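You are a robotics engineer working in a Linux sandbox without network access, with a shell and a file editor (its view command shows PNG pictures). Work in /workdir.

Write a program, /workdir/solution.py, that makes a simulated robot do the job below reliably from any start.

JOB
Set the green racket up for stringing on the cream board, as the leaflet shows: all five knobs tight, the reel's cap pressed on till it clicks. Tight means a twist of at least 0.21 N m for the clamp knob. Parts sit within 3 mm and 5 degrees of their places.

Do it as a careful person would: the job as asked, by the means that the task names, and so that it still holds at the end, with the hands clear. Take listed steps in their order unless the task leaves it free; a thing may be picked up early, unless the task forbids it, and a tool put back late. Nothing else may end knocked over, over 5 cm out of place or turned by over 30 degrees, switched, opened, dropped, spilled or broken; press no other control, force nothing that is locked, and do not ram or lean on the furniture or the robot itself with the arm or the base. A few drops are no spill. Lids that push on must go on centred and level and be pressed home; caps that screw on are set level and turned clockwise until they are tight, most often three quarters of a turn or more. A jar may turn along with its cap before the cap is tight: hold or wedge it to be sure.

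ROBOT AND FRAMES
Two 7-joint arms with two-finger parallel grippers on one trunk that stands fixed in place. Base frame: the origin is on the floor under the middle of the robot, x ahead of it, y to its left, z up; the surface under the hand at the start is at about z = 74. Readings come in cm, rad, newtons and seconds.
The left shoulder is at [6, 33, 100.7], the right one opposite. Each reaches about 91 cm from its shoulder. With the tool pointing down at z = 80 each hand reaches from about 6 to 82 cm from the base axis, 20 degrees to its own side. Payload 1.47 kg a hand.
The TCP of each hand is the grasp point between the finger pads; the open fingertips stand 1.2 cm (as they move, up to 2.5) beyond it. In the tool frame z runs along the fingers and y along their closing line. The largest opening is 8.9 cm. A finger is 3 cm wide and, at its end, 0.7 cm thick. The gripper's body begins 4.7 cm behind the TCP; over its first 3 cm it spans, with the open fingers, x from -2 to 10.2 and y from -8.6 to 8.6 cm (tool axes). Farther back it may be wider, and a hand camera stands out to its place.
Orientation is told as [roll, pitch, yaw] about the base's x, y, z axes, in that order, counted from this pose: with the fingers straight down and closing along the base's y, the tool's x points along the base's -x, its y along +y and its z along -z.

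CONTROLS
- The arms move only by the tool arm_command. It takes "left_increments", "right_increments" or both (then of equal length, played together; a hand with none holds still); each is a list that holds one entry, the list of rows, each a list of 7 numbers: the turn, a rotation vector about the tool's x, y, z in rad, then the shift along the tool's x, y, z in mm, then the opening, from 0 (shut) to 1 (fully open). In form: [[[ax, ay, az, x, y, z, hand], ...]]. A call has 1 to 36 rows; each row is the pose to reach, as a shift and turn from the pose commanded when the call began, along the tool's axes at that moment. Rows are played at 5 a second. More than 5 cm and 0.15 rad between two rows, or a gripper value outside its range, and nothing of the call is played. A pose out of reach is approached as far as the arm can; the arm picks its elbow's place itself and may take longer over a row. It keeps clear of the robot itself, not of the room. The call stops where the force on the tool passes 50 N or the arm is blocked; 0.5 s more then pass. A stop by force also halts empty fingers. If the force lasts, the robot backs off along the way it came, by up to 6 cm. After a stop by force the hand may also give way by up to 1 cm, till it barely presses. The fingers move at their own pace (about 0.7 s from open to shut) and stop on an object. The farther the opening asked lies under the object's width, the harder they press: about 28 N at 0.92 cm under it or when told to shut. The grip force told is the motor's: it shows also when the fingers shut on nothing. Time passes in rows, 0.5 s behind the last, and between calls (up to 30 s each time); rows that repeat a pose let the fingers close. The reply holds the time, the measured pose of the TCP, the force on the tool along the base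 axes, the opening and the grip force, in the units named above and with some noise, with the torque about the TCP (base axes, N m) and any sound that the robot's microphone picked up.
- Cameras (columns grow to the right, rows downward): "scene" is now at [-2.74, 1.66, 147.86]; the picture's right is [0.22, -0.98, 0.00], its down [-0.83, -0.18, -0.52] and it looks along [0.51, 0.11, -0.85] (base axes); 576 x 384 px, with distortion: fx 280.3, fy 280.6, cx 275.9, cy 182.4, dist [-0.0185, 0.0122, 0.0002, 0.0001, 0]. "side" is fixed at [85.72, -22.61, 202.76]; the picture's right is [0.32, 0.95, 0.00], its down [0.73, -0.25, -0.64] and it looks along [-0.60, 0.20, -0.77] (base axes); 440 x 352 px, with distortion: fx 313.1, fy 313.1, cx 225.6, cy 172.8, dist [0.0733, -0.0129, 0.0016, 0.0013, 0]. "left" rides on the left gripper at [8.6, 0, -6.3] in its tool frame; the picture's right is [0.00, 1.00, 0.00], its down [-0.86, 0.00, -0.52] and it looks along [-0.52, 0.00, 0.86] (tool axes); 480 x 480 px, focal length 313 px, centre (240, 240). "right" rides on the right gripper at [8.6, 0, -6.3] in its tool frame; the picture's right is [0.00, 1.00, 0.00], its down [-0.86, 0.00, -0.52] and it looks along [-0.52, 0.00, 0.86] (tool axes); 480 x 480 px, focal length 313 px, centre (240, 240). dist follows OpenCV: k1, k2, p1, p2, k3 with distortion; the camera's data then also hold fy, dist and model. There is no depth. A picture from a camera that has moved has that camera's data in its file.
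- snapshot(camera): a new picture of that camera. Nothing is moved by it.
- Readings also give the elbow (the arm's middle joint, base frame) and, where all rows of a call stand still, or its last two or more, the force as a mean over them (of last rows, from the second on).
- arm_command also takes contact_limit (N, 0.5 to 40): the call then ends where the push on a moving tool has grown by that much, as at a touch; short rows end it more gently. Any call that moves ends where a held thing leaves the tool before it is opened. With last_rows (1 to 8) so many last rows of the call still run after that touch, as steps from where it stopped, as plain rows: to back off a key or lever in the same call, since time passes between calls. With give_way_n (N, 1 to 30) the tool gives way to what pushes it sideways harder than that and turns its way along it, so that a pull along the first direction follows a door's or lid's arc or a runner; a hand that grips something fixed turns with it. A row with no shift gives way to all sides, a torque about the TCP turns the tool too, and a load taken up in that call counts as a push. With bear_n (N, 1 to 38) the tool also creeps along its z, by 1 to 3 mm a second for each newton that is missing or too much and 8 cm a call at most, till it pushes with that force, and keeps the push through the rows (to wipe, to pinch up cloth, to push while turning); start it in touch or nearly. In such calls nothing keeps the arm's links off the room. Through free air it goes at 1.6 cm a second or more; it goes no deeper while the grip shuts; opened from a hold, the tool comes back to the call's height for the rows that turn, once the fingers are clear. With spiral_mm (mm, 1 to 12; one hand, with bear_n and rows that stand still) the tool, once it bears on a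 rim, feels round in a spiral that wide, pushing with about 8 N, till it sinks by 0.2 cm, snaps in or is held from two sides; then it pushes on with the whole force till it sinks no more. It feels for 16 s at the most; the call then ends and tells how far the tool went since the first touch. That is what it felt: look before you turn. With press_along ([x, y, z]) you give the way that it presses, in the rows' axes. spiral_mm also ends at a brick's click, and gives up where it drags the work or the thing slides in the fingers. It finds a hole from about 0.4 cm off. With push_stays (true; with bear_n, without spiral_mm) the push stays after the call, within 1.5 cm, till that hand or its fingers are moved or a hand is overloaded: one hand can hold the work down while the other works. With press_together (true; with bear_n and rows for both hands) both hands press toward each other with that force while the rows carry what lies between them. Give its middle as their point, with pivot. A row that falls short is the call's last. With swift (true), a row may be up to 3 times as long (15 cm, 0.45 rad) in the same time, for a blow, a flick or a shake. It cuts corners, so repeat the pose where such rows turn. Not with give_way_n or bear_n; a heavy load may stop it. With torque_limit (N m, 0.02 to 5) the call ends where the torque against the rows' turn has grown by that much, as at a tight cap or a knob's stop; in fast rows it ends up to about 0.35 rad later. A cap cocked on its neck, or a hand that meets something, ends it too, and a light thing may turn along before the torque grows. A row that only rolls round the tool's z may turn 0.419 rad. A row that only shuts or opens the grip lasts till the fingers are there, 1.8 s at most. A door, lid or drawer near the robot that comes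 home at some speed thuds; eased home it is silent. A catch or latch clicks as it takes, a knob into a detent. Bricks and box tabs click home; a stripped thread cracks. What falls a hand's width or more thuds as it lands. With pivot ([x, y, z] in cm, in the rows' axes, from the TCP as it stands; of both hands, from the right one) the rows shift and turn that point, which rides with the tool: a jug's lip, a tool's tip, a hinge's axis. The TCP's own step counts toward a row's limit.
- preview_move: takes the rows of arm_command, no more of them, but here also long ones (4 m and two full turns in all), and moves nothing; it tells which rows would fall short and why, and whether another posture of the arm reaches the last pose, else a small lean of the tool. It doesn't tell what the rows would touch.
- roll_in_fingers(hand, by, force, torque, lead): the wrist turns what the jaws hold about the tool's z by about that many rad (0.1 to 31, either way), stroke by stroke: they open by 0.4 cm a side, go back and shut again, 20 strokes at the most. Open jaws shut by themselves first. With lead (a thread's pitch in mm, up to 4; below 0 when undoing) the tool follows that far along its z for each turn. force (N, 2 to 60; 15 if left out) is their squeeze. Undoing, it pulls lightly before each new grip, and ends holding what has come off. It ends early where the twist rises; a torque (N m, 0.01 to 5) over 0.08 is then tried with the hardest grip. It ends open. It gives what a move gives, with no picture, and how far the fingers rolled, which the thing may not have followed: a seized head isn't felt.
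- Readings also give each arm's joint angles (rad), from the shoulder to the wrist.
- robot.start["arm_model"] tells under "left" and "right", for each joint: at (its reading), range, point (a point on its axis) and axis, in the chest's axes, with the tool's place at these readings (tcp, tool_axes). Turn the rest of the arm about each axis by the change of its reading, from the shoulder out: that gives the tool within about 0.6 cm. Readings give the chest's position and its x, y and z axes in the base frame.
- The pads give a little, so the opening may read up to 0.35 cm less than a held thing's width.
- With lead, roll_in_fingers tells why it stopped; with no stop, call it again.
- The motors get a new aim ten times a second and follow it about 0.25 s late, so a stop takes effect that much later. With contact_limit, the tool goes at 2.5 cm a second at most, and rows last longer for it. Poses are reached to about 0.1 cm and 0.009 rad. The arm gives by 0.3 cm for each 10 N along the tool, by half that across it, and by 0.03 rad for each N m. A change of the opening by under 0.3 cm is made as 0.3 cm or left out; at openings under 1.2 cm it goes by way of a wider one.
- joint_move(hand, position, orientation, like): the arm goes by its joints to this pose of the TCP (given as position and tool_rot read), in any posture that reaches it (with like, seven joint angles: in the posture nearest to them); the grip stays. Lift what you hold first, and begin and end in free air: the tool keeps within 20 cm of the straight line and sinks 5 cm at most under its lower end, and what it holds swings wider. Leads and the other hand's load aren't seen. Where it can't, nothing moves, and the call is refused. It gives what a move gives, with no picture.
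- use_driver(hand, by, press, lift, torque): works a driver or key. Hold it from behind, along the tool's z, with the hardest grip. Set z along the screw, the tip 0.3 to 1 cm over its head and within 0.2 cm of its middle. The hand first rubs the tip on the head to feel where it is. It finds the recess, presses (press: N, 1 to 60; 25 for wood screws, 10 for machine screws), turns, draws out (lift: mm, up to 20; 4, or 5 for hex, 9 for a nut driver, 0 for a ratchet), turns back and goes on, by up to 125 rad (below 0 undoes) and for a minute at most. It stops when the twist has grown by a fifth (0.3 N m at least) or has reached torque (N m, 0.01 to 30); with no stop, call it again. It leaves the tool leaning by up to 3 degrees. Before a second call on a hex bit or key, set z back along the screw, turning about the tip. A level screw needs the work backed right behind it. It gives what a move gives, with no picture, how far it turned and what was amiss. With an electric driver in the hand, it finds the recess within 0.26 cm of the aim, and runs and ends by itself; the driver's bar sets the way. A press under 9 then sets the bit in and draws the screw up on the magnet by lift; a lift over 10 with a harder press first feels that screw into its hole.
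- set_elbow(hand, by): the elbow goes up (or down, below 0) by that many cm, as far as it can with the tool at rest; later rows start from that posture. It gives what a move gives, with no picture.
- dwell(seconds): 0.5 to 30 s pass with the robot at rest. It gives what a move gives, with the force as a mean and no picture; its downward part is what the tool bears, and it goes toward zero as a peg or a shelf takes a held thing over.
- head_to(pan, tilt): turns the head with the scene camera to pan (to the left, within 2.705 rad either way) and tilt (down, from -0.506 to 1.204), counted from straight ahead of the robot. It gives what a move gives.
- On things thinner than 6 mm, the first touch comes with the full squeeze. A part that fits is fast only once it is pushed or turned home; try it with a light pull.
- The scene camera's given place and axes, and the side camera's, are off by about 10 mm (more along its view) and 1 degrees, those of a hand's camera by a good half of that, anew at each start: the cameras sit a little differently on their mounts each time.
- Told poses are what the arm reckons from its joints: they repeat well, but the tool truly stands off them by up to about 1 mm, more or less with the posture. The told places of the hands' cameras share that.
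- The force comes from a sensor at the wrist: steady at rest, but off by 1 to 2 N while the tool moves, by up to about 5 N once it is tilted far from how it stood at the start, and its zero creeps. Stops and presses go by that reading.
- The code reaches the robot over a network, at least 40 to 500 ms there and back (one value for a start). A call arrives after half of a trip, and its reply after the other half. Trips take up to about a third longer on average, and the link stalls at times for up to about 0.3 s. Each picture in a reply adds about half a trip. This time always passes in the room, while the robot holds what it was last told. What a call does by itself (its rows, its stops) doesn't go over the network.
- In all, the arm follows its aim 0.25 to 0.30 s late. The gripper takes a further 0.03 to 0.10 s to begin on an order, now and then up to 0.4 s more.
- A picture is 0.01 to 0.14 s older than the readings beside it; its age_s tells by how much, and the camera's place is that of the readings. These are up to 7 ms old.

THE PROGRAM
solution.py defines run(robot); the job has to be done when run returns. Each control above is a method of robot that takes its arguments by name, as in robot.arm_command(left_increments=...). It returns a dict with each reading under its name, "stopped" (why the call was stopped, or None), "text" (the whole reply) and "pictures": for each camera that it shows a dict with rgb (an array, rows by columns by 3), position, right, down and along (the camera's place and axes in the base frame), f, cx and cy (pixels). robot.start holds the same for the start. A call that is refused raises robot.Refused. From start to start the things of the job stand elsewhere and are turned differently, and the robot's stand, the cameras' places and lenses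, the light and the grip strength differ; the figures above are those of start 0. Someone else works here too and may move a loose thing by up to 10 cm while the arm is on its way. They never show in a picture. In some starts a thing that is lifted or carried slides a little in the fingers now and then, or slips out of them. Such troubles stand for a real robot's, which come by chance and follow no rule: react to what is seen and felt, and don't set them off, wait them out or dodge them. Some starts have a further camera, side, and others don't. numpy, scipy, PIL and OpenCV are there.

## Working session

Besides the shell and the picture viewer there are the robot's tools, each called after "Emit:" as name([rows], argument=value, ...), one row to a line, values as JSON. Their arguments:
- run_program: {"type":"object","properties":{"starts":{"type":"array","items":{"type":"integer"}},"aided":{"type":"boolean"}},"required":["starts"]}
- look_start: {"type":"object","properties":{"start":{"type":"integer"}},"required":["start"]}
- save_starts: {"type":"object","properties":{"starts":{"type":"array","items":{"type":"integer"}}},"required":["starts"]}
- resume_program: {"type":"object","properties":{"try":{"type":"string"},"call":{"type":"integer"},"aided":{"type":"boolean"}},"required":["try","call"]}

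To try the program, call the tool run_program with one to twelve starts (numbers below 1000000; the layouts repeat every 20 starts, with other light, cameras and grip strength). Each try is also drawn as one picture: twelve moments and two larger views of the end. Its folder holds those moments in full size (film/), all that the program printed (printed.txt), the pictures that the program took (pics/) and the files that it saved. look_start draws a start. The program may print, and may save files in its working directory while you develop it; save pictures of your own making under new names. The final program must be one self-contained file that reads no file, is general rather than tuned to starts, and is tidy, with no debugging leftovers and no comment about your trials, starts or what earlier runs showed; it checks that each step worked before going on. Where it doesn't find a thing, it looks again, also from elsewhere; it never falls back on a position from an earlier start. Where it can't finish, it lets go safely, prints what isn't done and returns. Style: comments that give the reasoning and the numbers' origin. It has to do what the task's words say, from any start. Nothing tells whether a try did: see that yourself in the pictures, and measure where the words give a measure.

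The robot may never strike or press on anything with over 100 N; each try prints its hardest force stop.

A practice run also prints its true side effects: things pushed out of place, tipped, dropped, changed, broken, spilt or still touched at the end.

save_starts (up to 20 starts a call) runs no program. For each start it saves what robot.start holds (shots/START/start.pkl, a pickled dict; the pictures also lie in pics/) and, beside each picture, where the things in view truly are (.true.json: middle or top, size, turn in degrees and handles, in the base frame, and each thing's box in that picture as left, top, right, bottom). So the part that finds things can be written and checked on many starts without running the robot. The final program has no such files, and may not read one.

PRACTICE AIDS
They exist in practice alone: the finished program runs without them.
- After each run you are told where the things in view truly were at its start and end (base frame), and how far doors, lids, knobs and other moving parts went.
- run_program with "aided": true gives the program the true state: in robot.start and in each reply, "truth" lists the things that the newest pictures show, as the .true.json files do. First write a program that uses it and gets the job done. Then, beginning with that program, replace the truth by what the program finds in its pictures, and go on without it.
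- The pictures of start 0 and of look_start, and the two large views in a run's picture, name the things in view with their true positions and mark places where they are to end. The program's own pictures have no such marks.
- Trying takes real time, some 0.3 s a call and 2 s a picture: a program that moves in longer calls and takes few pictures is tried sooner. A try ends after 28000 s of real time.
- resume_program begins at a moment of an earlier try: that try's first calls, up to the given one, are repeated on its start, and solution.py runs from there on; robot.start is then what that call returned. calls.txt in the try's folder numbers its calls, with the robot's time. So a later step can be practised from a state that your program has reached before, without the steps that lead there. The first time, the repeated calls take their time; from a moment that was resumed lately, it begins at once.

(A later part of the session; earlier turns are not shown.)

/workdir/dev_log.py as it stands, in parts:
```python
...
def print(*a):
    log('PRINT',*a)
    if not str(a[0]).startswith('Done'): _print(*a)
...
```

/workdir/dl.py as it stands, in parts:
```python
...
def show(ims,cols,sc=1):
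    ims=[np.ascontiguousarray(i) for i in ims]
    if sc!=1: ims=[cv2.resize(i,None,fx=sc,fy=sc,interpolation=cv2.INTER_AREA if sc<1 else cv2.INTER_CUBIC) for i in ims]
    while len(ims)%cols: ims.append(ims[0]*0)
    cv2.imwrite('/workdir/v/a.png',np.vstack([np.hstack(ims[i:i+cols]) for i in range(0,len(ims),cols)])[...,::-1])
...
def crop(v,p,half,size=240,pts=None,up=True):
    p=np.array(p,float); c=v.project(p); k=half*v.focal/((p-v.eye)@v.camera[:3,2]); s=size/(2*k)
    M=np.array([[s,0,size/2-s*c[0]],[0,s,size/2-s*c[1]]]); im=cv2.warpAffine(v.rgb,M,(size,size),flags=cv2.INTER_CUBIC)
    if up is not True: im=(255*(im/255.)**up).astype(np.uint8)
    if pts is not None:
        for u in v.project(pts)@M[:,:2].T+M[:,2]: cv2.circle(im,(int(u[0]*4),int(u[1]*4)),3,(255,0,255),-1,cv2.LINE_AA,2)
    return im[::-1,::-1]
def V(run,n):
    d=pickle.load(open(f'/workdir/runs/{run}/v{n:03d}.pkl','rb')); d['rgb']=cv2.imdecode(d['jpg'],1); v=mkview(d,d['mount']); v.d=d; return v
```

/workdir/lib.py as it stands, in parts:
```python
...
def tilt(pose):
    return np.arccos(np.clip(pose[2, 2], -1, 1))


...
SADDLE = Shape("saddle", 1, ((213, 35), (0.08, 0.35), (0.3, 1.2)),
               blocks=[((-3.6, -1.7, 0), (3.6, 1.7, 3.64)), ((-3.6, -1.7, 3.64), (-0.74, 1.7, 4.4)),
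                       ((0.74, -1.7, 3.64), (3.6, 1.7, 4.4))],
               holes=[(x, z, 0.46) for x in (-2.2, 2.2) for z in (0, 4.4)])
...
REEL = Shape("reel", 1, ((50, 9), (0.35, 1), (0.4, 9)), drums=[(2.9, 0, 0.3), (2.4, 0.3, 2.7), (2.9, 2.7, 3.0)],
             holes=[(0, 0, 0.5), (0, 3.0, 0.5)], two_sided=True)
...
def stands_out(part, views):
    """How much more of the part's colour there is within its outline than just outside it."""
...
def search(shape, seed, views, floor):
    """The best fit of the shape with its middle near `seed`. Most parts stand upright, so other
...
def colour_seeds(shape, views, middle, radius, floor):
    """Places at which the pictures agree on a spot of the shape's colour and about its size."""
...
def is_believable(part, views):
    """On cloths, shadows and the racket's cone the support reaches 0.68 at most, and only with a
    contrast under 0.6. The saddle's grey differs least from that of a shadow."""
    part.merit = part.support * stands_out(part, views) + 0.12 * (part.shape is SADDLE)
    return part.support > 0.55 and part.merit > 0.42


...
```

Emit:
run_program(starts=[101,105,106,109,113,114,115,116,117,118,119], aided=true)

```text
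start 101: the program ran to its end; ended at 3928 s after 1903 calls; force stops 0; side effects: none; picture: runs/020_start101/film.png
truly, at the start (base frame, cm): stringing board middle [60.6, 13.1, 78.3], turned -87.0 degrees; part-strung racket middle [79.1, -3.6, 77.1], turned -90.0 degrees; frame post middle [63.3, -19.1, 77.1], turned -90.0 degrees; clamp pad middle [48.4, -16.3, 75.2], turned 178.0 degrees; frame post middle [63.3, -24.9, 77.1], turned -90.0 degrees; clamp pad middle [53.6, -45.0, 74.5], turned 27.0 degrees; frame post middle [63.3, -30.7, 77.1], turned -90.0 degrees; clamp pad middle [51.3, -21.9, 75.3], turned 71.0 degrees; frame post middle [63.3, -36.5, 77.1], turned -90.0 degrees; clamp pad middle [48.8, -28.8, 75.3], turned -38.0 degrees; shaft saddle middle [81.3, 61.5, 77.0], turned 66.0 degrees; shaft bar middle [77.5, 53.0, 75.4], turned -90.0 degrees; string reel middle [72.7, 45.5, 76.3], turned -176.0 degrees; brake ring middle [57.3, 54.4, 74.4], turned -107.0 degrees; clamp knob middle [57.5, -19.1, 75.7], turned 90.0 degrees; clamp knob middle [57.5, -24.9, 75.7], turned 90.0 degrees
truly, at the end (base frame, cm): stringing board middle [60.6, 13.1, 78.3], turned -87.0 degrees; part-strung racket middle [79.1, -3.6, 77.1], turned -90.0 degrees; frame post middle [71.2, 9.2, 78.4], turned 170.0 degrees; clamp pad middle [48.4, -16.3, 75.2], turned 178.0 degrees; frame post middle [50.5, 8.2, 78.4], turned 144.0 degrees; clamp pad middle [53.6, -45.0, 74.5], turned 27.0 degrees; frame post middle [71.9, -4.4, 78.4], turned 154.0 degrees; clamp pad middle [51.3, -21.9, 75.3], turned 71.0 degrees; frame post middle [51.2, -5.4, 78.4], turned 146.0 degrees; clamp pad middle [48.8, -28.8, 75.3], turned -38.0 degrees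; shaft saddle middle [64.7, 15.4, 77.8], turned 51.0 degrees; shaft bar middle [77.5, 53.0, 75.4], turned -90.0 degrees; string reel middle [72.7, 45.5, 76.3], turned -176.0 degrees; brake ring middle [57.3, 54.4, 74.4], turned -107.0 degrees; clamp knob middle [57.5, -19.1, 75.7], turned 90.0 degrees; clamp knob middle [57.5, -24.9, 75.7], turned 90.0 degrees
A view was left out: the left arm was held up on its way
Trying again, since a saddle slipped out of the fingers.
Trying again, since a saddle was not found.
Trying again, since a saddle was not found.
Trying again, since a saddle was not found.
Trying again, since a saddle was not found.
Trying again, since a saddle was not found.
Trying again, since a saddle was not found.
Stopped, since a saddle was not found. Not done: 1 x saddle, 1 x racket, 1 x bar, 4 x pad, 5 x knob, 1 x reel, 1 x ring, 1 x cap
clock 3927.4

start 105: the program ran to its end; ended at 2492 s after 1486 calls; force stops 0; side effects: none; picture: runs/020_start105/film.png
truly, at the start (base frame, cm): stringing board middle [46.5, 8.0, 78.3], turned -90.0 degrees; part-strung racket middle [66.0, -12.1, 77.1], turned -90.0 degrees; frame post middle [48.3, -24.1, 77.1], turned -90.0 degrees; clamp pad middle [36.3, -21.5, 75.3], turned -60.0 degrees; frame post middle [52.8, -30.2, 76.7], turned -105.0 degrees; clamp pad middle [45.8, -49.5, 74.5], turned -169.0 degrees; frame post middle [48.3, -35.7, 77.1], turned -90.0 degrees; clamp pad middle [35.0, -30.4, 75.3], turned -116.0 degrees; frame post middle [48.3, -41.5, 77.1], turned -90.0 degrees; clamp pad middle [36.6, -44.9, 75.2], turned -137.0 degrees; shaft saddle middle [56.6, 59.4, 76.9], turned -60.0 degrees; shaft bar middle [62.5, 48.0, 75.4], turned -90.0 degrees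; string reel middle [43.0, 43.5, 75.5], turned 149.0 degrees; brake ring middle [42.8, 51.6, 74.4], turned -27.0 degrees; clamp knob middle [43.3, -20.1, 75.3], turned -121.0 degrees; clamp knob middle [42.5, -29.9, 75.7], turned 90.0 degrees
truly, at the end (base frame, cm): stringing board middle [46.5, 8.0, 78.3], turned -90.0 degrees; part-strung racket middle [46.5, 18.0, 80.1], turned -90.0 degrees; frame post middle [56.9, 3.6, 78.4], turned 136.0 degrees; clamp pad middle [56.9, 3.6, 81.2], turned -9.0 degrees; frame post middle [36.1, -10.1, 78.4], turned -63.0 degrees; clamp pad middle [36.1, 3.5, 81.2], turned 65.0 degrees; frame post middle [56.9, -10.0, 78.4], turned 154.0 degrees; clamp pad middle [56.9, -10.0, 81.2], turned 22.0 degrees; frame post middle [36.1, 3.6, 78.4], turned 159.0 degrees; clamp pad middle [36.0, -10.1, 81.2], turned -16.0 degrees; shaft saddle middle [46.6, 29.0, 78.3], turned -90.0 degrees; shaft bar middle [46.6, 28.9, 81.1], turned 90.0 degrees; string reel middle [53.8, 19.0, 77.6], turned -32.0 degrees; brake ring middle [53.7, 19.0, 79.5], turned -112.0 degrees; clamp knob middle [36.1, -10.1, 82.6], turned 73.0 degrees; clamp knob middle [56.9, 3.6, 82.6], turned 25.0 degrees
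Trying again, since a knob was not where it had been seen.
The racket is set up for stringing.
clock 2492.3

start 106: the program ran to its end; ended at 2395 s after 1467 calls; force stops 0; side effects: none; picture: runs/020_start106/film.png
truly, at the start (base frame, cm): stringing board middle [42.4, 23.1, 78.3], turned -90.0 degrees; part-strung racket middle [61.3, 1.7, 77.1], turned -88.0 degrees; frame post middle [43.3, -9.1, 77.1], turned -90.0 degrees; clamp pad middle [29.7, -7.8, 75.3], turned -131.0 degrees; frame post middle [43.3, -14.9, 77.1], turned -90.0 degrees; clamp pad middle [36.4, -33.8, 74.5], turned -101.0 degrees; frame post middle [43.3, -20.7, 77.1], turned -90.0 degrees; clamp pad middle [44.0, -33.9, 74.5], turned 87.0 degrees; frame post middle [43.3, -26.5, 77.1], turned -90.0 degrees; clamp pad middle [29.1, -21.0, 75.3], turned -78.0 degrees; shaft saddle middle [54.7, 71.6, 77.0], turned -94.0 degrees; shaft bar middle [58.2, 61.9, 75.4], turned -89.0 degrees; string reel middle [36.7, 59.3, 75.5], turned 9.0 degrees; brake ring middle [55.1, 56.7, 75.2], turned 37.0 degrees; clamp knob middle [35.5, -5.2, 75.3], turned -15.0 degrees; clamp knob middle [37.5, -14.9, 75.7], turned 90.0 degrees
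truly, at the end (base frame, cm): stringing board middle [42.3, 23.1, 78.3], turned -90.0 degrees; part-strung racket middle [42.4, 33.0, 80.1], turned -90.0 degrees; frame post middle [52.8, 18.7, 78.4], turned -150.0 degrees; clamp pad middle [52.7, 18.7, 81.2], turned 18.0 degrees; frame post middle [52.8, 5.1, 78.4], turned 134.0 degrees; clamp pad middle [32.0, 18.7, 81.2], turned 153.0 degrees; frame post middle [32.0, 18.6, 78.4], turned 129.0 degrees; clamp pad middle [32.0, 5.0, 81.2], turned -33.0 degrees; frame post middle [32.0, 5.0, 78.4], turned 60.0 degrees; clamp pad middle [52.7, 5.1, 81.2], turned 81.0 degrees; shaft saddle middle [42.3, 44.1, 78.3], turned 90.0 degrees; shaft bar middle [42.3, 44.1, 81.1], turned 90.0 degrees; string reel middle [49.5, 34.1, 77.6], turned -170.0 degrees; brake ring middle [49.5, 34.1, 79.5], turned 7.0 degrees; clamp knob middle [44.5, 44.1, 82.7], turned 120.0 degrees; clamp knob middle [52.7, 18.7, 82.6], turned 95.0 degrees
Trying again, since a post has shifted too far in the fingers.
The racket is set up for stringing.
clock 2395.1

start 109: the program ran to its end; ended at 2301 s after 1383 calls; force stops 0; side effects: none; picture: runs/020_start109/film.png
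truly, at the start (base frame, cm): stringing board middle [34.4, 18.2, 78.3], turned -91.0 degrees; part-strung racket middle [56.0, -2.1, 77.1], turned -90.0 degrees; frame post middle [36.9, -14.7, 77.1], turned -87.0 degrees; clamp pad middle [23.2, -16.3, 75.3], turned -142.0 degrees; frame post middle [37.2, -20.5, 77.1], turned -87.0 degrees; clamp pad middle [25.3, -24.0, 75.3], turned -92.0 degrees; frame post middle [40.6, -28.5, 77.1], turned -28.0 degrees; clamp pad middle [24.3, -38.2, 74.5], turned -141.0 degrees; frame post middle [34.6, -31.5, 77.1], turned 172.0 degrees; clamp pad middle [39.2, -40.4, 74.5], turned 160.0 degrees; shaft saddle middle [42.8, 65.7, 77.0], turned -9.0 degrees; shaft bar middle [53.1, 58.6, 75.4], turned -86.0 degrees; string reel middle [41.8, 51.3, 76.1], turned 151.0 degrees; brake ring middle [29.3, 54.4, 74.4], turned 115.0 degrees; clamp knob middle [31.4, -38.1, 75.5], turned 9.0 degrees; clamp knob middle [31.4, -20.8, 75.7], turned 93.0 degrees
truly, at the end (base frame, cm): stringing board middle [34.3, 18.2, 78.3], turned -91.0 degrees; part-strung racket middle [34.5, 28.1, 80.1], turned -91.0 degrees; frame post middle [44.7, 13.7, 78.4], turned -178.0 degrees; clamp pad middle [44.6, 13.7, 81.2], turned -9.0 degrees; frame post middle [24.0, 13.9, 78.4], turned 152.0 degrees; clamp pad middle [24.0, 13.9, 81.2], turned 156.0 degrees; frame post middle [23.8, 0.3, 78.4], turned -142.0 degrees; clamp pad middle [44.5, 0.1, 81.2], turned 82.0 degrees; frame post middle [44.6, 0.0, 78.4], turned 37.0 degrees; clamp pad middle [23.8, 0.2, 81.2], turned 70.0 degrees; shaft saddle middle [34.6, 39.2, 78.3], turned 89.0 degrees; shaft bar middle [34.5, 39.2, 81.1], turned 89.0 degrees; string reel middle [41.7, 29.0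, 77.6], turned 57.0 degrees; brake ring middle [41.7, 29.1, 79.5], turned 21.0 degrees; clamp knob middle [36.8, 39.2, 82.7], turned -3.0 degrees; clamp knob middle [44.5, 0.0, 82.6], turned 55.0 degrees
Trying again, since joint_move was refused: it found no way there; nothing moved.
The racket is set up for stringing.
clock 2301.2

start 113: the program ran to its end; ended at 5290 s after 3043 calls; force stops 0; side effects: none; picture: runs/020_start113/film.png
truly, at the start (base frame, cm): stringing board middle [40.7, 17.6, 78.3], turned -90.0 degrees; part-strung racket middle [61.0, -2.1, 77.1], turned -90.0 degrees; frame post middle [43.3, -14.1, 77.1], turned -90.0 degrees; clamp pad middle [31.7, -14.1, 75.3], turned -90.0 degrees; frame post middle [43.3, -19.9, 77.1], turned -90.0 degrees; clamp pad middle [31.7, -19.9, 75.3], turned -90.0 degrees; frame post middle [43.3, -25.7, 77.1], turned -90.0 degrees; clamp pad middle [46.2, -38.5, 74.5], turned -29.0 degrees; frame post middle [43.3, -31.5, 77.1], turned -90.0 degrees; clamp pad middle [35.4, -45.1, 74.5], turned -147.0 degrees; shaft saddle middle [54.5, 64.7, 77.0], turned -96.0 degrees; shaft bar middle [54.3, 57.7, 75.4], turned -96.0 degrees; string reel middle [36.9, 54.7, 75.5], turned -128.0 degrees; brake ring middle [54.7, 47.9, 75.2], turned 20.0 degrees; clamp knob middle [37.5, -14.1, 75.7], turned 90.0 degrees; clamp knob middle [37.5, -19.9, 75.7], turned 90.0 degrees
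truly, at the end (base frame, cm): stringing board middle [40.6, 17.6, 78.3], turned -90.0 degrees; part-strung racket middle [40.7, 27.5, 80.1], turned -90.0 degrees; frame post middle [51.1, 13.1, 78.4], turned -179.0 degrees; clamp pad middle [51.0, 13.1, 81.2], turned 59.0 degrees; frame post middle [30.2, 13.3, 78.4], turned -164.0 degrees; clamp pad middle [51.0, -0.6, 81.2], turned 44.0 degrees; frame post middle [30.1, -0.4, 78.4], turned 151.0 degrees; clamp pad middle [30.2, 13.2, 81.2], turned -99.0 degrees; frame post middle [51.0, -0.6, 78.4], turned -172.0 degrees; clamp pad middle [30.2, -0.4, 81.2], turned 77.0 degrees; shaft saddle middle [40.8, 38.6, 78.3], turned 90.0 degrees; shaft bar middle [40.8, 38.6, 81.1], turned -91.0 degrees; string reel middle [36.9, 54.7, 75.5], turned -128.0 degrees; brake ring middle [54.7, 47.9, 75.2], turned 20.0 degrees; clamp knob middle [30.2, 13.2, 82.6], turned 80.0 degrees; clamp knob middle [42.9, 38.6, 82.7], turned 52.0 degrees
Trying again, since a knob was not where it had been seen.
Trying again, since a reel was not found.
Trying again, since a reel was not found.
Trying again, since a reel was not found.
Trying again, since a reel was not found.
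Trying again, since a reel was not found.
Trying again, since a reel was not found.
Trying again, since a reel was not found.
Stopped, since a reel was not found. Not done: 1 x reel, 1 x ring, 1 x cap
clock 5289.4

start 114: the program ran to its end; ended at 4130 s after 2467 calls; force stops 0; side effects: none; picture: runs/020_start114/film.png
truly, at the start (base frame, cm): stringing board middle [59.0, 13.3, 78.3], turned -89.0 degrees; part-strung racket middle [81.0, -7.1, 77.1], turned -90.0 degrees; frame post middle [63.3, -19.1, 77.1], turned -90.0 degrees; clamp pad middle [50.4, -16.6, 75.3], turned -104.0 degrees; frame post middle [63.3, -24.9, 77.1], turned -90.0 degrees; clamp pad middle [67.2, -47.8, 74.5], turned 61.0 degrees; frame post middle [63.3, -30.7, 77.1], turned -90.0 degrees; clamp pad middle [48.9, -22.6, 75.3], turned -110.0 degrees; frame post middle [67.7, -39.4, 76.7], turned -168.0 degrees; clamp pad middle [54.2, -47.0, 74.5], turned 91.0 degrees; shaft saddle middle [76.8, 64.3, 76.9], turned 157.0 degrees; shaft bar middle [77.5, 53.0, 75.4], turned -90.0 degrees; string reel middle [66.3, 48.7, 76.2], turned -70.0 degrees; brake ring middle [78.2, 30.1, 74.4], turned -36.0 degrees; clamp knob middle [57.5, -19.1, 75.7], turned 90.0 degrees; clamp knob middle [57.5, -24.9, 75.7], turned 90.0 degrees
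truly, at the end (base frame, cm): stringing board middle [59.0, 13.3, 78.3], turned -89.0 degrees; part-strung racket middle [58.9, 23.2, 80.1], turned -89.0 degrees; frame post middle [69.5, 9.0, 78.4], turned -178.0 degrees; clamp pad middle [69.5, 9.0, 81.2], turned 151.0 degrees; frame post middle [48.7, 8.8, 78.4], turned 158.0 degrees; clamp pad middle [48.9, -4.9, 81.2], turned -39.0 degrees; frame post middle [69.7, -4.6, 78.4], turned -46.0 degrees; clamp pad middle [48.7, 8.7, 81.2], turned 111.0 degrees; frame post middle [48.9, -4.9, 78.4], turned -37.0 degrees; clamp pad middle [69.6, -4.6, 81.2], turned -99.0 degrees; shaft saddle middle [58.8, 34.2, 78.3], turned -89.0 degrees; shaft bar middle [58.8, 34.3, 81.1], turned -89.0 degrees; string reel middle [66.1, 24.4, 77.6], turned -158.0 degrees; brake ring middle [66.1, 24.4, 79.5], turned 100.0 degrees; clamp knob middle [69.4, 9.0, 82.6], turned -126.0 degrees; clamp knob middle [60.9, 34.3, 82.7], turned -95.0 degrees
Trying again, since a post was not where it had been seen.
Trying again, since the left arm was held up on its way.
Trying again, since the left arm was held up on its way.
Trying again, since a pad has shifted too far in the fingers.
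The racket is set up for stringing.
clock 4129.6

start 115: the program ran to its end; ended at 2461 s after 1420 calls; force stops 0; side effects: none; picture: runs/020_start115/film.png
truly, at the start (base frame, cm): stringing board middle [45.5, 17.7, 78.3], turned -91.0 degrees; part-strung racket middle [66.1, -2.1, 77.1], turned -90.0 degrees; frame post middle [47.3, -13.3, 77.1], turned -89.0 degrees; clamp pad middle [35.1, -18.6, 75.3], turned -14.0 degrees; frame post middle [48.8, -23.4, 77.1], turned -54.0 degrees; clamp pad middle [40.0, -40.3, 74.5], turned -4.0 degrees; frame post middle [46.3, -36.8, 76.3], turned 63.0 degrees; clamp pad middle [32.3, -23.9, 75.2], turned -179.0 degrees; frame post middle [53.9, -29.6, 75.6], turned 77.0 degrees; clamp pad middle [35.9, -30.9, 75.3], turned -89.0 degrees; shaft saddle middle [46.7, 52.8, 76.2], turned -71.0 degrees; shaft bar middle [63.4, 58.3, 75.4], turned -90.0 degrees; string reel middle [57.3, 49.3, 76.3], turned 48.0 degrees; brake ring middle [38.9, 48.3, 74.4], turned -63.0 degrees; clamp knob middle [41.5, -13.4, 75.7], turned 91.0 degrees; clamp knob middle [41.6, -19.2, 75.7], turned 91.0 degrees
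truly, at the end (base frame, cm): stringing board middle [45.5, 17.7, 78.3], turned -91.0 degrees; part-strung racket middle [45.7, 27.6, 80.1], turned -91.0 degrees; frame post middle [55.8, 13.0, 78.4], turned 134.0 degrees; clamp pad middle [55.8, 12.9, 81.2], turned -145.0 degrees; frame post middle [35.0, 13.5, 78.4], turned -160.0 degrees; clamp pad middle [35.0, 13.4, 81.2], turned -100.0 degrees; frame post middle [55.5, -0.6, 78.4], turned -57.0 degrees; clamp pad middle [34.7, -0.2, 81.2], turned 180.0 degrees; frame post middle [34.7, -0.2, 78.4], turned 52.0 degrees; clamp pad middle [55.5, -0.6, 81.2], turned 140.0 degrees; shaft saddle middle [46.0, 38.7, 78.3], turned -91.0 degrees; shaft bar middle [46.0, 38.7, 81.1], turned 89.0 degrees; string reel middle [52.9, 28.5, 77.6], turned -148.0 degrees; brake ring middle [52.9, 28.5, 79.5], turned -171.0 degrees; clamp knob middle [55.8, 13.0, 82.6], turned 137.0 degrees; clamp knob middle [35.0, 13.4, 82.6], turned 153.0 degrees
The racket is set up for stringing.
clock 2460.8

start 116: the program ran to its end; ended at 2249 s after 1381 calls; force stops 0; side effects: none; picture: runs/020_start116/film.png
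truly, at the start (base frame, cm): stringing board middle [46.8, 22.3, 78.3], turned -90.0 degrees; part-strung racket middle [66.0, 2.9, 77.1], turned -90.0 degrees; frame post middle [48.3, -9.1, 77.1], turned -90.0 degrees; clamp pad middle [35.1, -29.1, 75.3], turned -163.0 degrees; frame post middle [48.3, -14.9, 77.1], turned -90.0 degrees; clamp pad middle [33.2, -10.6, 75.2], turned -111.0 degrees; frame post middle [40.8, -8.3, 77.1], turned -164.0 degrees; clamp pad middle [37.4, -22.5, 75.3], turned 86.0 degrees; frame post middle [55.0, -30.6, 75.6], turned -103.0 degrees; clamp pad middle [37.4, -37.5, 74.5], turned -166.0 degrees; shaft saddle middle [40.2, 53.8, 76.2], turned 115.0 degrees; shaft bar middle [63.3, 66.0, 75.4], turned -85.0 degrees; string reel middle [57.3, 57.8, 76.3], turned -85.0 degrees; brake ring middle [64.1, 40.8, 74.4], turned -6.0 degrees; clamp knob middle [45.4, -31.9, 74.9], turned 68.0 degrees; clamp knob middle [42.5, -14.9, 75.7], turned 90.0 degrees
truly, at the end (base frame, cm): stringing board middle [46.9, 22.1, 78.3], turned -90.0 degrees; part-strung racket middle [46.9, 32.1, 80.1], turned -90.0 degrees; frame post middle [57.4, 4.1, 78.4], turned 173.0 degrees; clamp pad middle [57.4, 4.1, 81.2], turned -7.0 degrees; frame post middle [36.5, 17.6, 78.4], turned 151.0 degrees; clamp pad middle [36.6, 4.0, 81.2], turned -99.0 degrees; frame post middle [57.3, 17.7, 78.4], turned -148.0 degrees; clamp pad middle [57.3, 17.7, 81.2], turned -110.0 degrees; frame post middle [36.6, 4.0, 78.4], turned 22.0 degrees; clamp pad middle [36.4, 17.6, 81.2], turned 81.0 degrees; shaft saddle middle [46.7, 43.2, 78.3], turned -90.0 degrees; shaft bar middle [46.8, 43.1, 81.1], turned 90.0 degrees; string reel middle [54.0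, 33.2, 77.6], turned 21.0 degrees; brake ring middle [54.0, 33.2, 79.5], turned -80.0 degrees; clamp knob middle [36.6, 4.0, 82.6], turned 90.0 degrees; clamp knob middle [57.4, 4.1, 82.6], turned 103.0 degrees
Trying again, since a knob was not felt on its stud.
Trying again, since a knob was not where it had been seen.
Trying again, since a knob was not where it had been seen.
The racket is set up for stringing.
clock 2248.5

start 117: the program ran to its end; ended at 2148 s after 1252 calls; force stops 0; side effects: none; picture: runs/020_start117/film.png
truly, at the start (base frame, cm): stringing board middle [36.6, 8.5, 78.3], turned -89.0 degrees; part-strung racket middle [55.8, -9.4, 77.1], turned -90.0 degrees; frame post middle [38.3, -24.1, 77.1], turned -90.0 degrees; clamp pad middle [26.7, -24.1, 75.3], turned -90.0 degrees; frame post middle [38.3, -29.9, 77.1], turned -90.0 degrees; clamp pad middle [40.5, -50.9, 74.5], turned -153.0 degrees; frame post middle [38.3, -35.7, 77.1], turned -90.0 degrees; clamp pad middle [26.9, -29.4, 75.3], turned 57.0 degrees; frame post middle [30.8, -47.0, 76.3], turned -66.0 degrees; clamp pad middle [26.7, -41.5, 75.3], turned -90.0 degrees; shaft saddle middle [37.3, 58.9, 76.2], turned 3.0 degrees; shaft bar middle [52.5, 48.0, 75.4], turned -90.0 degrees; string reel middle [31.0, 43.6, 75.5], turned -175.0 degrees; brake ring middle [29.9, 54.6, 74.4], turned -84.0 degrees; clamp knob middle [39.8, -41.0, 75.7], turned -91.0 degrees; clamp knob middle [32.5, -29.9, 75.7], turned 90.0 degrees
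truly, at the end (base frame, cm): stringing board middle [36.5, 8.5, 78.3], turned -89.0 degrees; part-strung racket middle [36.4, 18.5, 80.1], turned -89.0 degrees; frame post middle [47.0, 4.4, 78.4], turned -177.0 degrees; clamp pad middle [47.1, 4.4, 81.2], turned 136.0 degrees; frame post middle [26.2, 3.9, 78.4], turned -148.0 degrees; clamp pad middle [26.5, -9.9, 81.2], turned 113.0 degrees; frame post middle [26.6, -9.8, 78.4], turned 71.0 degrees; clamp pad middle [47.3, -9.3, 81.2], turned -156.0 degrees; frame post middle [47.3, -9.3, 78.4], turned 155.0 degrees; clamp pad middle [26.2, 3.8, 81.2], turned 149.0 degrees; shaft saddle middle [36.1, 29.5, 78.3], turned 91.0 degrees; shaft bar middle [36.0, 29.5, 81.1], turned 92.0 degrees; string reel middle [43.5, 19.6, 77.6], turned 96.0 degrees; brake ring middle [43.5, 19.6, 79.5], turned -172.0 degrees; clamp knob middle [38.2, 29.5, 82.7], turned 91.0 degrees; clamp knob middle [26.3, 3.8, 82.6], turned 128.0 degrees
Trying again, since a post slipped out of the fingers.
Trying again, since the right arm was held up on its way.
The racket is set up for stringing.
clock 2147.8

start 118: the program ran to its end; ended at 2401 s after 1374 calls; force stops 0; side effects: none; picture: runs/020_start118/film.png
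truly, at the start (base frame, cm): stringing board middle [34.9, 22.9, 78.3], turned -89.0 degrees; part-strung racket middle [56.9, 3.7, 77.1], turned -89.0 degrees; frame post middle [38.3, -9.1, 77.1], turned -90.0 degrees; clamp pad middle [26.5, -7.0, 75.3], turned 32.0 degrees; frame post middle [39.9, -14.7, 77.1], turned 170.0 degrees; clamp pad middle [24.4, -15.4, 75.3], turned 13.0 degrees; frame post middle [38.3, -20.7, 77.1], turned -90.0 degrees; clamp pad middle [39.3, -36.2, 74.5], turned 23.0 degrees; frame post middle [32.0, -31.9, 76.3], turned 105.0 degrees; clamp pad middle [27.3, -24.5, 75.3], turned -111.0 degrees; shaft saddle middle [31.9, 67.2, 76.2], turned -18.0 degrees; shaft bar middle [53.4, 63.1, 75.4], turned -85.0 degrees; string reel middle [34.9, 57.2, 75.5], turned -152.0 degrees; brake ring middle [38.1, 72.2, 74.4], turned -75.0 degrees; clamp knob middle [32.5, -9.1, 75.7], turned 90.0 degrees; clamp knob middle [32.5, -14.9, 75.7], turned 90.0 degrees
truly, at the end (base frame, cm): stringing board middle [34.9, 22.8, 78.3], turned -89.0 degrees; part-strung racket middle [34.7, 32.8, 80.1], turned -89.0 degrees; frame post middle [45.4, 18.6, 78.4], turned 164.0 degrees; clamp pad middle [45.4, 18.6, 81.2], turned -73.0 degrees; frame post middle [45.7, 4.9, 78.4], turned 81.0 degrees; clamp pad middle [45.7, 5.0, 81.2], turned 150.0 degrees; frame post middle [24.6, 18.1, 78.4], turned 151.0 degrees; clamp pad middle [24.9, 4.6, 81.2], turned -67.0 degrees; frame post middle [24.8, 4.5, 78.4], turned 45.0 degrees; clamp pad middle [24.6, 18.1, 81.2], turned 22.0 degrees; shaft saddle middle [34.5, 43.8, 78.3], turned 91.0 degrees; shaft bar middle [34.5, 43.8, 81.1], turned 91.0 degrees; string reel middle [41.9, 33.9, 77.6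], turned 104.0 degrees; brake ring middle [41.9, 33.9, 79.5], turned -103.0 degrees; clamp knob middle [45.4, 18.6, 82.6], turned 145.0 degrees; clamp knob middle [24.6, 18.1, 82.6], turned 56.0 degrees
The racket is set up for stringing.
clock 2401.0

start 119: the program ran to its end; ended at 3067 s after 1577 calls; force stops 0; side effects: none; picture: runs/020_start119/film.png
truly, at the start (base frame, cm): stringing board middle [62.7, 13.5, 78.3], turned -88.0 degrees; part-strung racket middle [81.0, -7.1, 77.1], turned -90.0 degrees; frame post middle [63.3, -19.1, 77.1], turned -90.0 degrees; clamp pad middle [47.7, -20.5, 75.0], turned 19.0 degrees; frame post middle [63.3, -24.9, 77.1], turned -90.0 degrees; clamp pad middle [52.5, -29.3, 75.3], turned 96.0 degrees; frame post middle [66.4, -29.8, 77.1], turned -168.0 degrees; clamp pad middle [55.2, -44.9, 74.5], turned -5.0 degrees; frame post middle [66.4, -38.8, 77.1], turned 44.0 degrees; clamp pad middle [48.3, -37.5, 75.2], turned 11.0 degrees; shaft saddle middle [80.5, 62.6, 77.0], turned 148.0 degrees; shaft bar middle [77.5, 53.0, 75.4], turned -90.0 degrees; string reel middle [67.5, 44.7, 76.3], turned 169.0 degrees; brake ring middle [71.1, 63.3, 75.2], turned -127.0 degrees; clamp knob middle [57.5, -19.1, 75.7], turned 90.0 degrees; clamp knob middle [57.5, -24.9, 75.7], turned 90.0 degrees
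truly, at the end (base frame, cm): stringing board middle [62.7, 13.4, 78.3], turned -88.0 degrees; part-strung racket middle [62.4, 23.4, 80.1], turned -88.0 degrees; frame post middle [73.3, 9.4, 78.4], turned -29.0 degrees; clamp pad middle [73.2, 9.4, 81.2], turned 173.0 degrees; frame post middle [73.8, -4.3, 78.4], turned -73.0 degrees; clamp pad middle [52.4, 8.6, 81.2], turned -51.0 degrees; frame post middle [52.5, 8.7, 78.4], turned 56.0 degrees; clamp pad middle [73.7, -4.3, 81.2], turned -8.0 degrees; frame post middle [53.0, -5.0, 78.4], turned -76.0 degrees; clamp pad middle [52.9, -5.0, 81.2], turned -158.0 degrees; shaft saddle middle [62.0, 34.5, 78.3], turned -88.0 degrees; shaft bar middle [62.0, 34.4, 81.1], turned -89.0 degrees; string reel middle [69.5, 24.6, 77.6], turned 81.0 degrees; brake ring middle [69.5, 24.6, 79.5], turned 175.0 degrees; clamp knob middle [73.2, 9.4, 82.6], turned 139.0 degrees; clamp knob middle [64.1, 34.5, 82.7], turned -102.0 degrees
Trying again, since a bar was not where it had been seen.
Trying again, since a pad has shifted too far in the fingers.
The racket is set up for stringing.
clock 3067.0
```

```bash
cd /workdir; grep -n "PRINT" -B5 runs/020_start101/log.txt | head -30 | cut -c1-200; grep -A2 "saddle slipped" runs/020_start101/log.txt | cut -c1-130; echo; grep "survey" runs/020_start113/log.txt | cut -c1-70 | head -14; grep -c reel runs/020_start113/log.txt; grep -o "reel\[[^]]*\]t[0-9]*m[0-9.]*" runs/020_start113/log.txt | uniq -c
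```

```text
61-447/127  taken [22.88 58.47  9.34] F[ 0.1  0.1 -1.7] T[-0.09  0.09  0.01] w7.2/27.8  
62-451/127    load v 46 sup0.81 SLID [0.16 0.   0.07] [-0.    0.07  0.  ]
63-451/127    line_up v 46 sup0.06 d(tool) [-0.04  0.04  0.  ] rot [-0. -0. -0.]
64-458/127 HEARD thud joint_move
65-458/127 STOP joint_move stopped (left hand): the held thing left the tool; the commanded pose is now the measured one
66:458/127 PRINT A view was left out: the left arm was held up on its way
67-469/134    landmarks sup0.62 [61.14  1.92 76.12] 0.0487
68-469/134    landmarks sup0.62 [61.14  1.92 76.12] 0.0487
69-469/134    landmarks sup0.62 [61.14  1.92 76.12] 0.0487
70-469/134 follow [61.14  1.92 76.12] 0.0487
71:484/134 PRINT Trying again, since a saddle slipped out of the fingers.
--
83-843/237 survey [75.75 32.62 76.11] [102, 103, 104, 105, 106] ring[57.3 54.4 74.4]t0m0.91 knob[57.2 48.4 74.9]t0m0.62 pad[ 48.8 -28.8  75.3]t0m0.82 pad[ 51.3 -21.9  75.3]t0m0.80 pad[ 48.4 -16.2  75.
84-875/245 survey [60.72 11.88 76.11] [107, 108, 109, 110, 111] ring[57.3 54.4 74.4]t0m0.91 knob[57.2 48.4 74.9]t0m0.62 pad[ 48.8 -28.8  75.3]t0m0.82 pad[ 51.3 -21.9  75.3]t0m0.80 pad[ 48.4 -16.2  75.
85-908/251 survey [ 76.14 -17.42  76.11] [112, 113, 114, 115, 116] ring[57.3 54.4 74.4]t0m0.91 knob[57.2 48.4 74.9]t0m0.62 pad[ 48.8 -28.8  75.3]t0m0.82 pad[ 51.3 -21.8  75.3]t0m0.80 pad[ 48.4 -16.2  
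86-939/258 survey [59.95 69.91 76.11] [117, 118, 119, 120, 121] pad[ 48.8 -28.8  75.3]t0m0.82 pad[ 51.3 -21.8  75.3]t0m0.80 pad[ 48.4 -16.2  75.1]t26m0.80 pad[ 53.6 -44.9  74.5]t0m0.84 knob[ 57.5 -36.
87-971/271 survey [ 63.68 -50.05  76.11] [122, 123, 124, 125, 126] pad[ 48.8 -28.8  75.3]t0m0.82 pad[ 51.3 -21.8  75.3]t0m0.80 pad[ 48.4 -16.2  75.1]t26m0.80 bar[77.4 53.  75.4]t0m0.79 reel[72.6 45.5 
88:971/271 PRINT Trying again, since a saddle was not found.
--
100-1339/366 survey [75.75 32.62 76.11] [177, 178, 179, 180, 181] ring[57.3 54.4 74.4]t0m0.91 knob[57.3 48.4 74.9]t0m0.61 pad[ 48.8 -28.8  75.3]t0m0.82 pad[ 51.3 -21.9  75.3]t0m0.79 pad[ 48.4 -16.2  7
101-1369/374 survey [60.72 11.88 76.11] [182, 183, 184, 185, 186] ring[57.3 54.4 74.4]t0m0.91 knob[57.3 48.4 74.9]t0m0.61 pad[ 48.8 -28.8  75.3]t0m0.82 pad[ 51.3 -21.9  75.3]t0m0.79 pad[ 48.4 -16.2  7
102-1400/383 survey [ 76.14 -17.42  76.11] [187, 188, 189, 190, 191] ring[57.3 54.4 74.4]t0m0.91 knob[57.3 48.4 74.9]t0m0.61 pad[ 48.8 -28.8  75.3]t0m0.82 pad[ 51.3 -21.8  75.3]t0m0.79 pad[ 48.4 -16.2
103-1433/389 survey [59.95 69.91 76.11] [192, 193, 194, 195, 196] pad[ 48.8 -28.8  75.3]t0m0.82 pad[ 51.3 -21.8  75.3]t0m0.79 pad[ 48.4 -16.2  75.1]t26m0.80 pad[ 53.6 -45.   74.5]t0m0.83 knob[ 57.6 -3
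104-1465/401 survey [ 63.68 -50.05  76.11] [197, 198, 199, 200, 201] pad[ 48.8 -28.8  75.3]t0m0.82 pad[ 51.3 -21.8  75.3]t0m0.79 pad[ 48.4 -16.2  75.1]t26m0.80 bar[77.4 53.  75.3]t0m0.82 reel[72.6 45.
105:1465/401 PRINT Trying again, since a saddle was not found.
--
117-1817/484 survey [75.75 32.62 76.11] [252, 253, 254, 255, 256] ring[57.3 54.4 74.4]t0m0.91 knob[57.3 48.4 74.9]t0m0.62 pad[ 48.8 -28.8  75.3]t0m0.82 pad[ 51.3 -21.9  75.3]t0m0.79 pad[ 48.4 -16.3  7
118-1849/492 survey [60.72 11.88 76.11] [257, 258, 259, 260, 261] ring[57.3 54.4 74.4]t0m0.91 knob[57.3 48.4 74.9]t0m0.62 pad[ 48.8 -28.8  75.3]t0m0.82 pad[ 51.3 -21.9  75.3]t0m0.79 pad[ 48.4 -16.3  7
119-1880/497 survey [ 76.14 -17.42  76.11] [262, 263, 264, 265, 266] ring[57.3 54.4 74.4]t0m0.91 knob[57.3 48.4 74.9]t0m0.62 pad[ 48.8 -28.8  75.3]t0m0.82 pad[ 51.3 -21.8  75.3]t0m0.79 pad[ 48.4 -16.3
120-1909/502 survey [59.95 69.91 76.11] [267, 268, 269, 270, 271] pad[ 48.8 -28.8  75.3]t0m0.82 pad[ 51.3 -21.8  75.3]t0m0.79 pad[ 48.4 -16.3  75.1]t27m0.79 pad[ 53.6 -45.   74.5]t0m0.85 knob[ 57.5 -3
484/134 PRINT Trying again, since a saddle slipped out of the fingers.
507/141 survey [59.6  33.44 90.38] [52, 53, 54, 55, 56] pad[ 53.6 -44.9  74.5]t0m0.84 pad[ 48.8 -28.8  75.3]t0m0.85 pad[ 51.3 -21.
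532/152 survey [64.81 52.12 76.11] [57, 58, 59, 60, 61] pad[ 53.6 -44.9  74.5]t0m0.84 pad[ 48.8 -28.8  75.3]t0m0.85 pad[ 51.3 -21.

58/49 survey [46.73 56.31 76.17] [7, 8, 9, 10, 11] saddle[54.5 64.7 77
137/74 survey [ 39.63 -27.62  76.14] [18, 19, 20, 21, 22] saddle[54.5 
746/126 survey [44.84 55.69 75.73] [65, 66, 67, 68, 69] knob[ 37.5 -25
2190/176 survey [46.63 56.41 76.14] [80, 81, 82, 83, 84] ring[54.6 47.
2219/182 survey [ 39.58 -27.58  76.14] [85, 86, 87, 88, 89] ring[54.6 
2249/188 survey [56.62 36.41 76.14] [90, 91, 92, 93, 94] ring[54.6 48.
2275/192 survey [40.61 16.42 76.14] [95, 96, 97, 98, 99] ring[54.6 48.
2303/197 survey [ 54.59 -13.59  76.14] [100, 101, 102, 103, 104] ring[
2331/203 survey [42.64 74.41 76.14] [105, 106, 107, 108, 109] ring[54.
2361/209 survey [ 40.58 -45.58  76.14] [110, 111, 112, 113, 114] ring[
2392/215 survey [47.81 28.66 77.64] [115, 116, 117, 118, 119] ring[54.
2416/222 survey [46.63 56.41 76.14] [120, 121, 122, 123, 124] ring[54.
2445/226 survey [ 39.58 -27.58  76.14] [125, 126, 127, 128, 129] ring[
2472/232 survey [56.62 36.41 76.14] [130, 131, 132, 133, 134] ring[54.
18
      2 reel[36.8 54.6 75.6]t0m0.71
```

```bash
cd /workdir && for s in 109 114 116 117; do echo "--- $s"; grep "PRINT Try" -B4 runs/020_start$s/log.txt | grep -v survey | cut -c1-170; done
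```

```text
--- 109
605/124 REFUSED joint_move was refused: it found no way there; nothing moved
607/124 REFUSED joint_move was refused: it found no way there; nothing moved
609/124 REFUSED joint_move was refused: it found no way there; nothing moved
610/124 REFUSED joint_move was refused: it found no way there; nothing moved
610/124 PRINT Trying again, since joint_move was refused: it found no way there; nothing moved.
--- 114
210/75    fit_on v 24 sup0.65 d(tool) [0.02 0.02 0.07] rot [ 0. -0.  0.]
210/75 == post [10.4  -6.82] 0
210/78 plan  right post[ 63.3 -30.7  77.1]t0m0.65 cost0.9 tilt0.00/0.00 open5.1 sweep1.8 tip [ 0.35 -0.35  2.37] goal [69.78 -4.61 76.13]
221/78    confirm v 25 sup0.09 d(tool) [-0.02 -0.08 -0.  ] rot [0. 0. 0.]
221/78 PRINT Trying again, since a post was not where it had been seen.
--
435/110    feel True short 0.67 [-10.43  -6.79   0.07] F[0.  0.1 0.3] T[-0.05  0.01  0.02] w3.12/19.9 stopped in row 30 (right 
440/110    fit_on v 42 sup0.81 d(tool) [ 0.09  0.   -0.13] rot [-0. -0. -0.]
440/110 == saddle [ 0.   32.25] 0
450/111 plan  left saddle[76.7 64.3 76.9]t10m0.55 cost4.1 tilt0.87/0.79 open8.9 sweep0.3 tip [ 0.   -0.71  2.29] goal [58.74 34.26 76.13]
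459/111 PRINT Trying again, since the left arm was held up on its way.
489/116 == saddle [ 0.   32.25] 1
499/117 plan  left saddle[76.8 64.3 76.9]t10m0.63 cost4.3 tilt0.87/0.79 open8.9 sweep0.3 tip [ 0.   -0.71  2.29] goal [58.74 34.26 76.13]
507/117 PRINT Trying again, since the left arm was held up on its way.
--
902/167    confirm v 90 sup0.71 d(tool) [ 0.07 -0.02 -0.  ] rot [ 0. -0.  0.]
910/167    feel False short -0.02 [-10.83 -24.42   0.14] F[-0.6  1.  -0.2] T[-0.14 -0.1   0.  ] w2.96/19.8  
912/167  taken [-10.92 -24.44   9.36] F[-0.2  0.7 -0.5] T[-0.1  -0.02  0.  ] w2.96/20.3  
916/167    load v 91 sup0.70
916/168 PRINT Trying again, since a pad has shifted too far in the fingers.
--- 116
1227/164    spin -2.60 0.13 [-10.     7.68   5.34] F[13.3  4.1  3.1] T[-0.01 -0.2   0.11] w2.95/28.1  
1228/164    feel True short -0.99 [-10.02   7.68   5.35] F[ 0.8 -0.2  1.1] T[-0.04  0.05 -0.02] w2.95/27.6 stopped in row 3 (left
1228/164    lift False [-10.02   7.68   5.35] F[ 0.8 -0.2  1.1] T[-0.04  0.05 -0.02] w2.95/27.6 stopped in row 3 (left hand): the force on the tool changed by as much as 
1230/172 plan screw left knob[36.3 17.9 82.9]t0m1.00 cost0.0 tilt0.00/0.00 open4.8 sweep5.5 tip [0.  0.  0.5] goal [36.33 17.92 81.94]
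1248/172 PRINT Trying again, since a knob was not felt on its stud.
--
1738/192   nip True [0.0, 0.14, 0.21, 0.5, 0.21, 0.32, 0.29, 0.44, 0.34]
1741/192 == knob [ 2.2  32.25] 0
1758/195 plan  left knob[34.5 20.  77.3]t32m0.54 cost2.2 tilt0.04/0.52 open4.3 sweep0.5 tip [-1.15 -0.    1.22] goal [41.   36.   76.06]
1767/195    confirm v 92 sup0.24 d(tool) [-0.11  0.08 -0.  ] rot [-0.01  0.    0.22]
1767/195 PRINT Trying again, since a knob was not where it had been seen.
1789/198 == knob [ 2.2  32.25] 1
1802/200 plan  left knob[34.5 20.  77.3]t31m0.60 cost2.4 tilt0.02/0.52 open4.3 sweep0.5 tip [-1.15 -0.    1.22] goal [41.   36.   76.06]
1811/200    confirm v 101 sup0.24 d(tool) [-0.08  0.05 -0.  ] rot [ 0.01 -0.   -0.31]
1811/200 PRINT Trying again, since a knob was not where it had been seen.
--- 117
270/86 == post [-10.4   -6.82] 0
270/88 plan  right post[ 38.5 -35.6  77.1]t0m0.66 cost0.7 tilt0.00/0.00 open5.1 sweep5.5 tip [0.   0.   2.37] goal [26.77 -9.74 76.16]
281/88    confirm v 32 sup0.76 d(tool) [ 0.05 -0.17 -0.  ] rot [-0. -0.  0.]
289/88    feel True short -0.01 [  0.58 -32.97   0.13] F[-0.7  0.   0.4] T[ 0.01 -0.06  0.  ] w1.71/27.7 stopped in row 13 (rig
289/88 PRINT Trying again, since a post slipped out of the fingers.
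--
338/100    feel False short 0.07 [  0.52 -32.93   0.24] F[-0.4 -0.1 -0.6] T[ 0.   -0.05 -0.01] w3.18/28.1  
340/100  taken [  0.49 -32.91   9.39] F[-0.1 -0.1 -0.7] T[ 0.01 -0.01 -0.01] w3.18/28.1  
342/100 HEARD thud joint_move
342/100 STOP joint_move stopped (right hand): the held thing left the tool; the commanded pose is now the measured one
342/100 PRINT Trying again, since the right arm was held up on its way.
```

```bash
cd /workdir && export OMP_NUM_THREADS=1 && grep "knob was not felt" -B16 runs/020_start116/log.txt | head -12 | cut -c1-150; python3 - <<'EOF'
from dl import *
ims=[crop(V('020_start101',n),(64.7,15.4,77.8),7,240) for n in range(107,112)]
ims+=[crop(V('020_start113',n),(36.9,54.7,75.5),7,240) for n in range(80,85)]
show(ims,5)
for run,sh,c,ns in(('020_start101',SADDLE,(64.7,15.4,77.8),range(107,112)),('020_start113',REEL,(36.9,54.7,75.5),range(80,85)),('020_start113',REEL,(36.9,54.7,75.5),range(65,70)),('020_start113',REEL,(36.9,54.7,75.5),range(105,110))):
    vs=[V(run,n) for n in ns]; c=np.array(c)
    S=colour_seeds(sh,vs,c,22,74.); print(sh.name,[round(np.linalg.norm(s-c),1) for s in S][:10])
    for s in [c]+[s for s in S if np.linalg.norm(s-c)<4]:
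        p=search(sh,s,vs,74.); print('  ',s,p.centre,round(tilt(p.pose),2),round(p.support,2),round(stands_out(p,vs),2),is_believable(p,vs))
EOF
```

```text
1179/163    confirm v 78 sup0.70 d(tool) [-0.09  0.05 -0.  ] rot [-0.  0.  0.]
1186/163    feel False short -0.06 [ -4.26 -31.79   0.06] F[0.4 0.2 0.1] T[-0.01  0.06 -0.01] w3.05/27.7  
1187/163  taken [ -4.29 -31.75   9.28] F[ 0.3  0.1 -0.1] T[ 0.01  0.04 -0.02] w3.05/28.4  
1191/163    load v 79 sup0.72
1191/163    line_up v 79 sup0.71 d(tool) [-0.06  0.09  0.  ] rot [0. 0. 0.]
1194/163    feel False short 0.0 [-10.41   6.84   7.  ] F[0.4 0.1 0.2] T[ 0.    0.07 -0.01] w2.95/27.9  
1196/163    feel True short 0.73 [-10.38   6.7    6.33] F[0.5 0.  0.4] T[ 0.01  0.08 -0.01] w3.08/28.0 stopped in row 6 (left ha
1200/163    spin -2.60 0.13 [-10.38   6.67   6.13] F[-1.5 -0.7  4.4] T[-0.03  0.12 -0.02] w3.08/28.0  
1203/163    feel False short -0.12 [-10.41   6.8    7.01] F[ 0.4  0.2 -0.2] T[-0.01  0.07 -0.02] w3.08/27.9  
1213/164    feel True short 0.54 [-10.42   6.85   6.14] F[0.4 0.1 0.1] T[ 0.    0.06 -0.02] w3.08/28.4 stopped in row 6 (left ha
1222/164 STOP arm_command stopped in row 3 (left hand): it sank and bears again, or is held from two sides; the commanded pose is now the measured one
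1222/164    bear 8.0 {'spiral_mm': 3.0} [-10.78   7.66   5.39] F[ 0.2 -0.1  1. ] T[ 0.    0.08 -0.01] w2.95/27.9 stopped in row 3 (left hand): it sank
saddle [np.float64(24.8), np.float64(20.2), np.float64(16.7), np.float64(10.5)]
   [64.7 15.4 77.8] [64.64 15.46 77.78] 1.57 0.76 0.12 False
reel [np.float64(1.9)]
   [36.9 54.7 75.5] [36.81 54.63 75.49] 0.0 0.65 0.61 False
   [36.5 54.7 77.4] [36.81 54.63 75.49] 0.0 0.65 0.61 False
reel [np.float64(1.9)]
   [36.9 54.7 75.5] [36.83 54.65 75.53] 0.0 0.62 0.63 False
   [36.5 54.7 77.4] [36.83 54.65 75.53] 0.0 0.62 0.63 False
reel [np.float64(2.8)]
   [36.9 54.7 75.5] [36.85 54.61 75.54] 0.0 0.68 0.48 False
   [36.5 55.9 78. ] [36.85 54.61 75.54] 0.0 0.68 0.49 False
```

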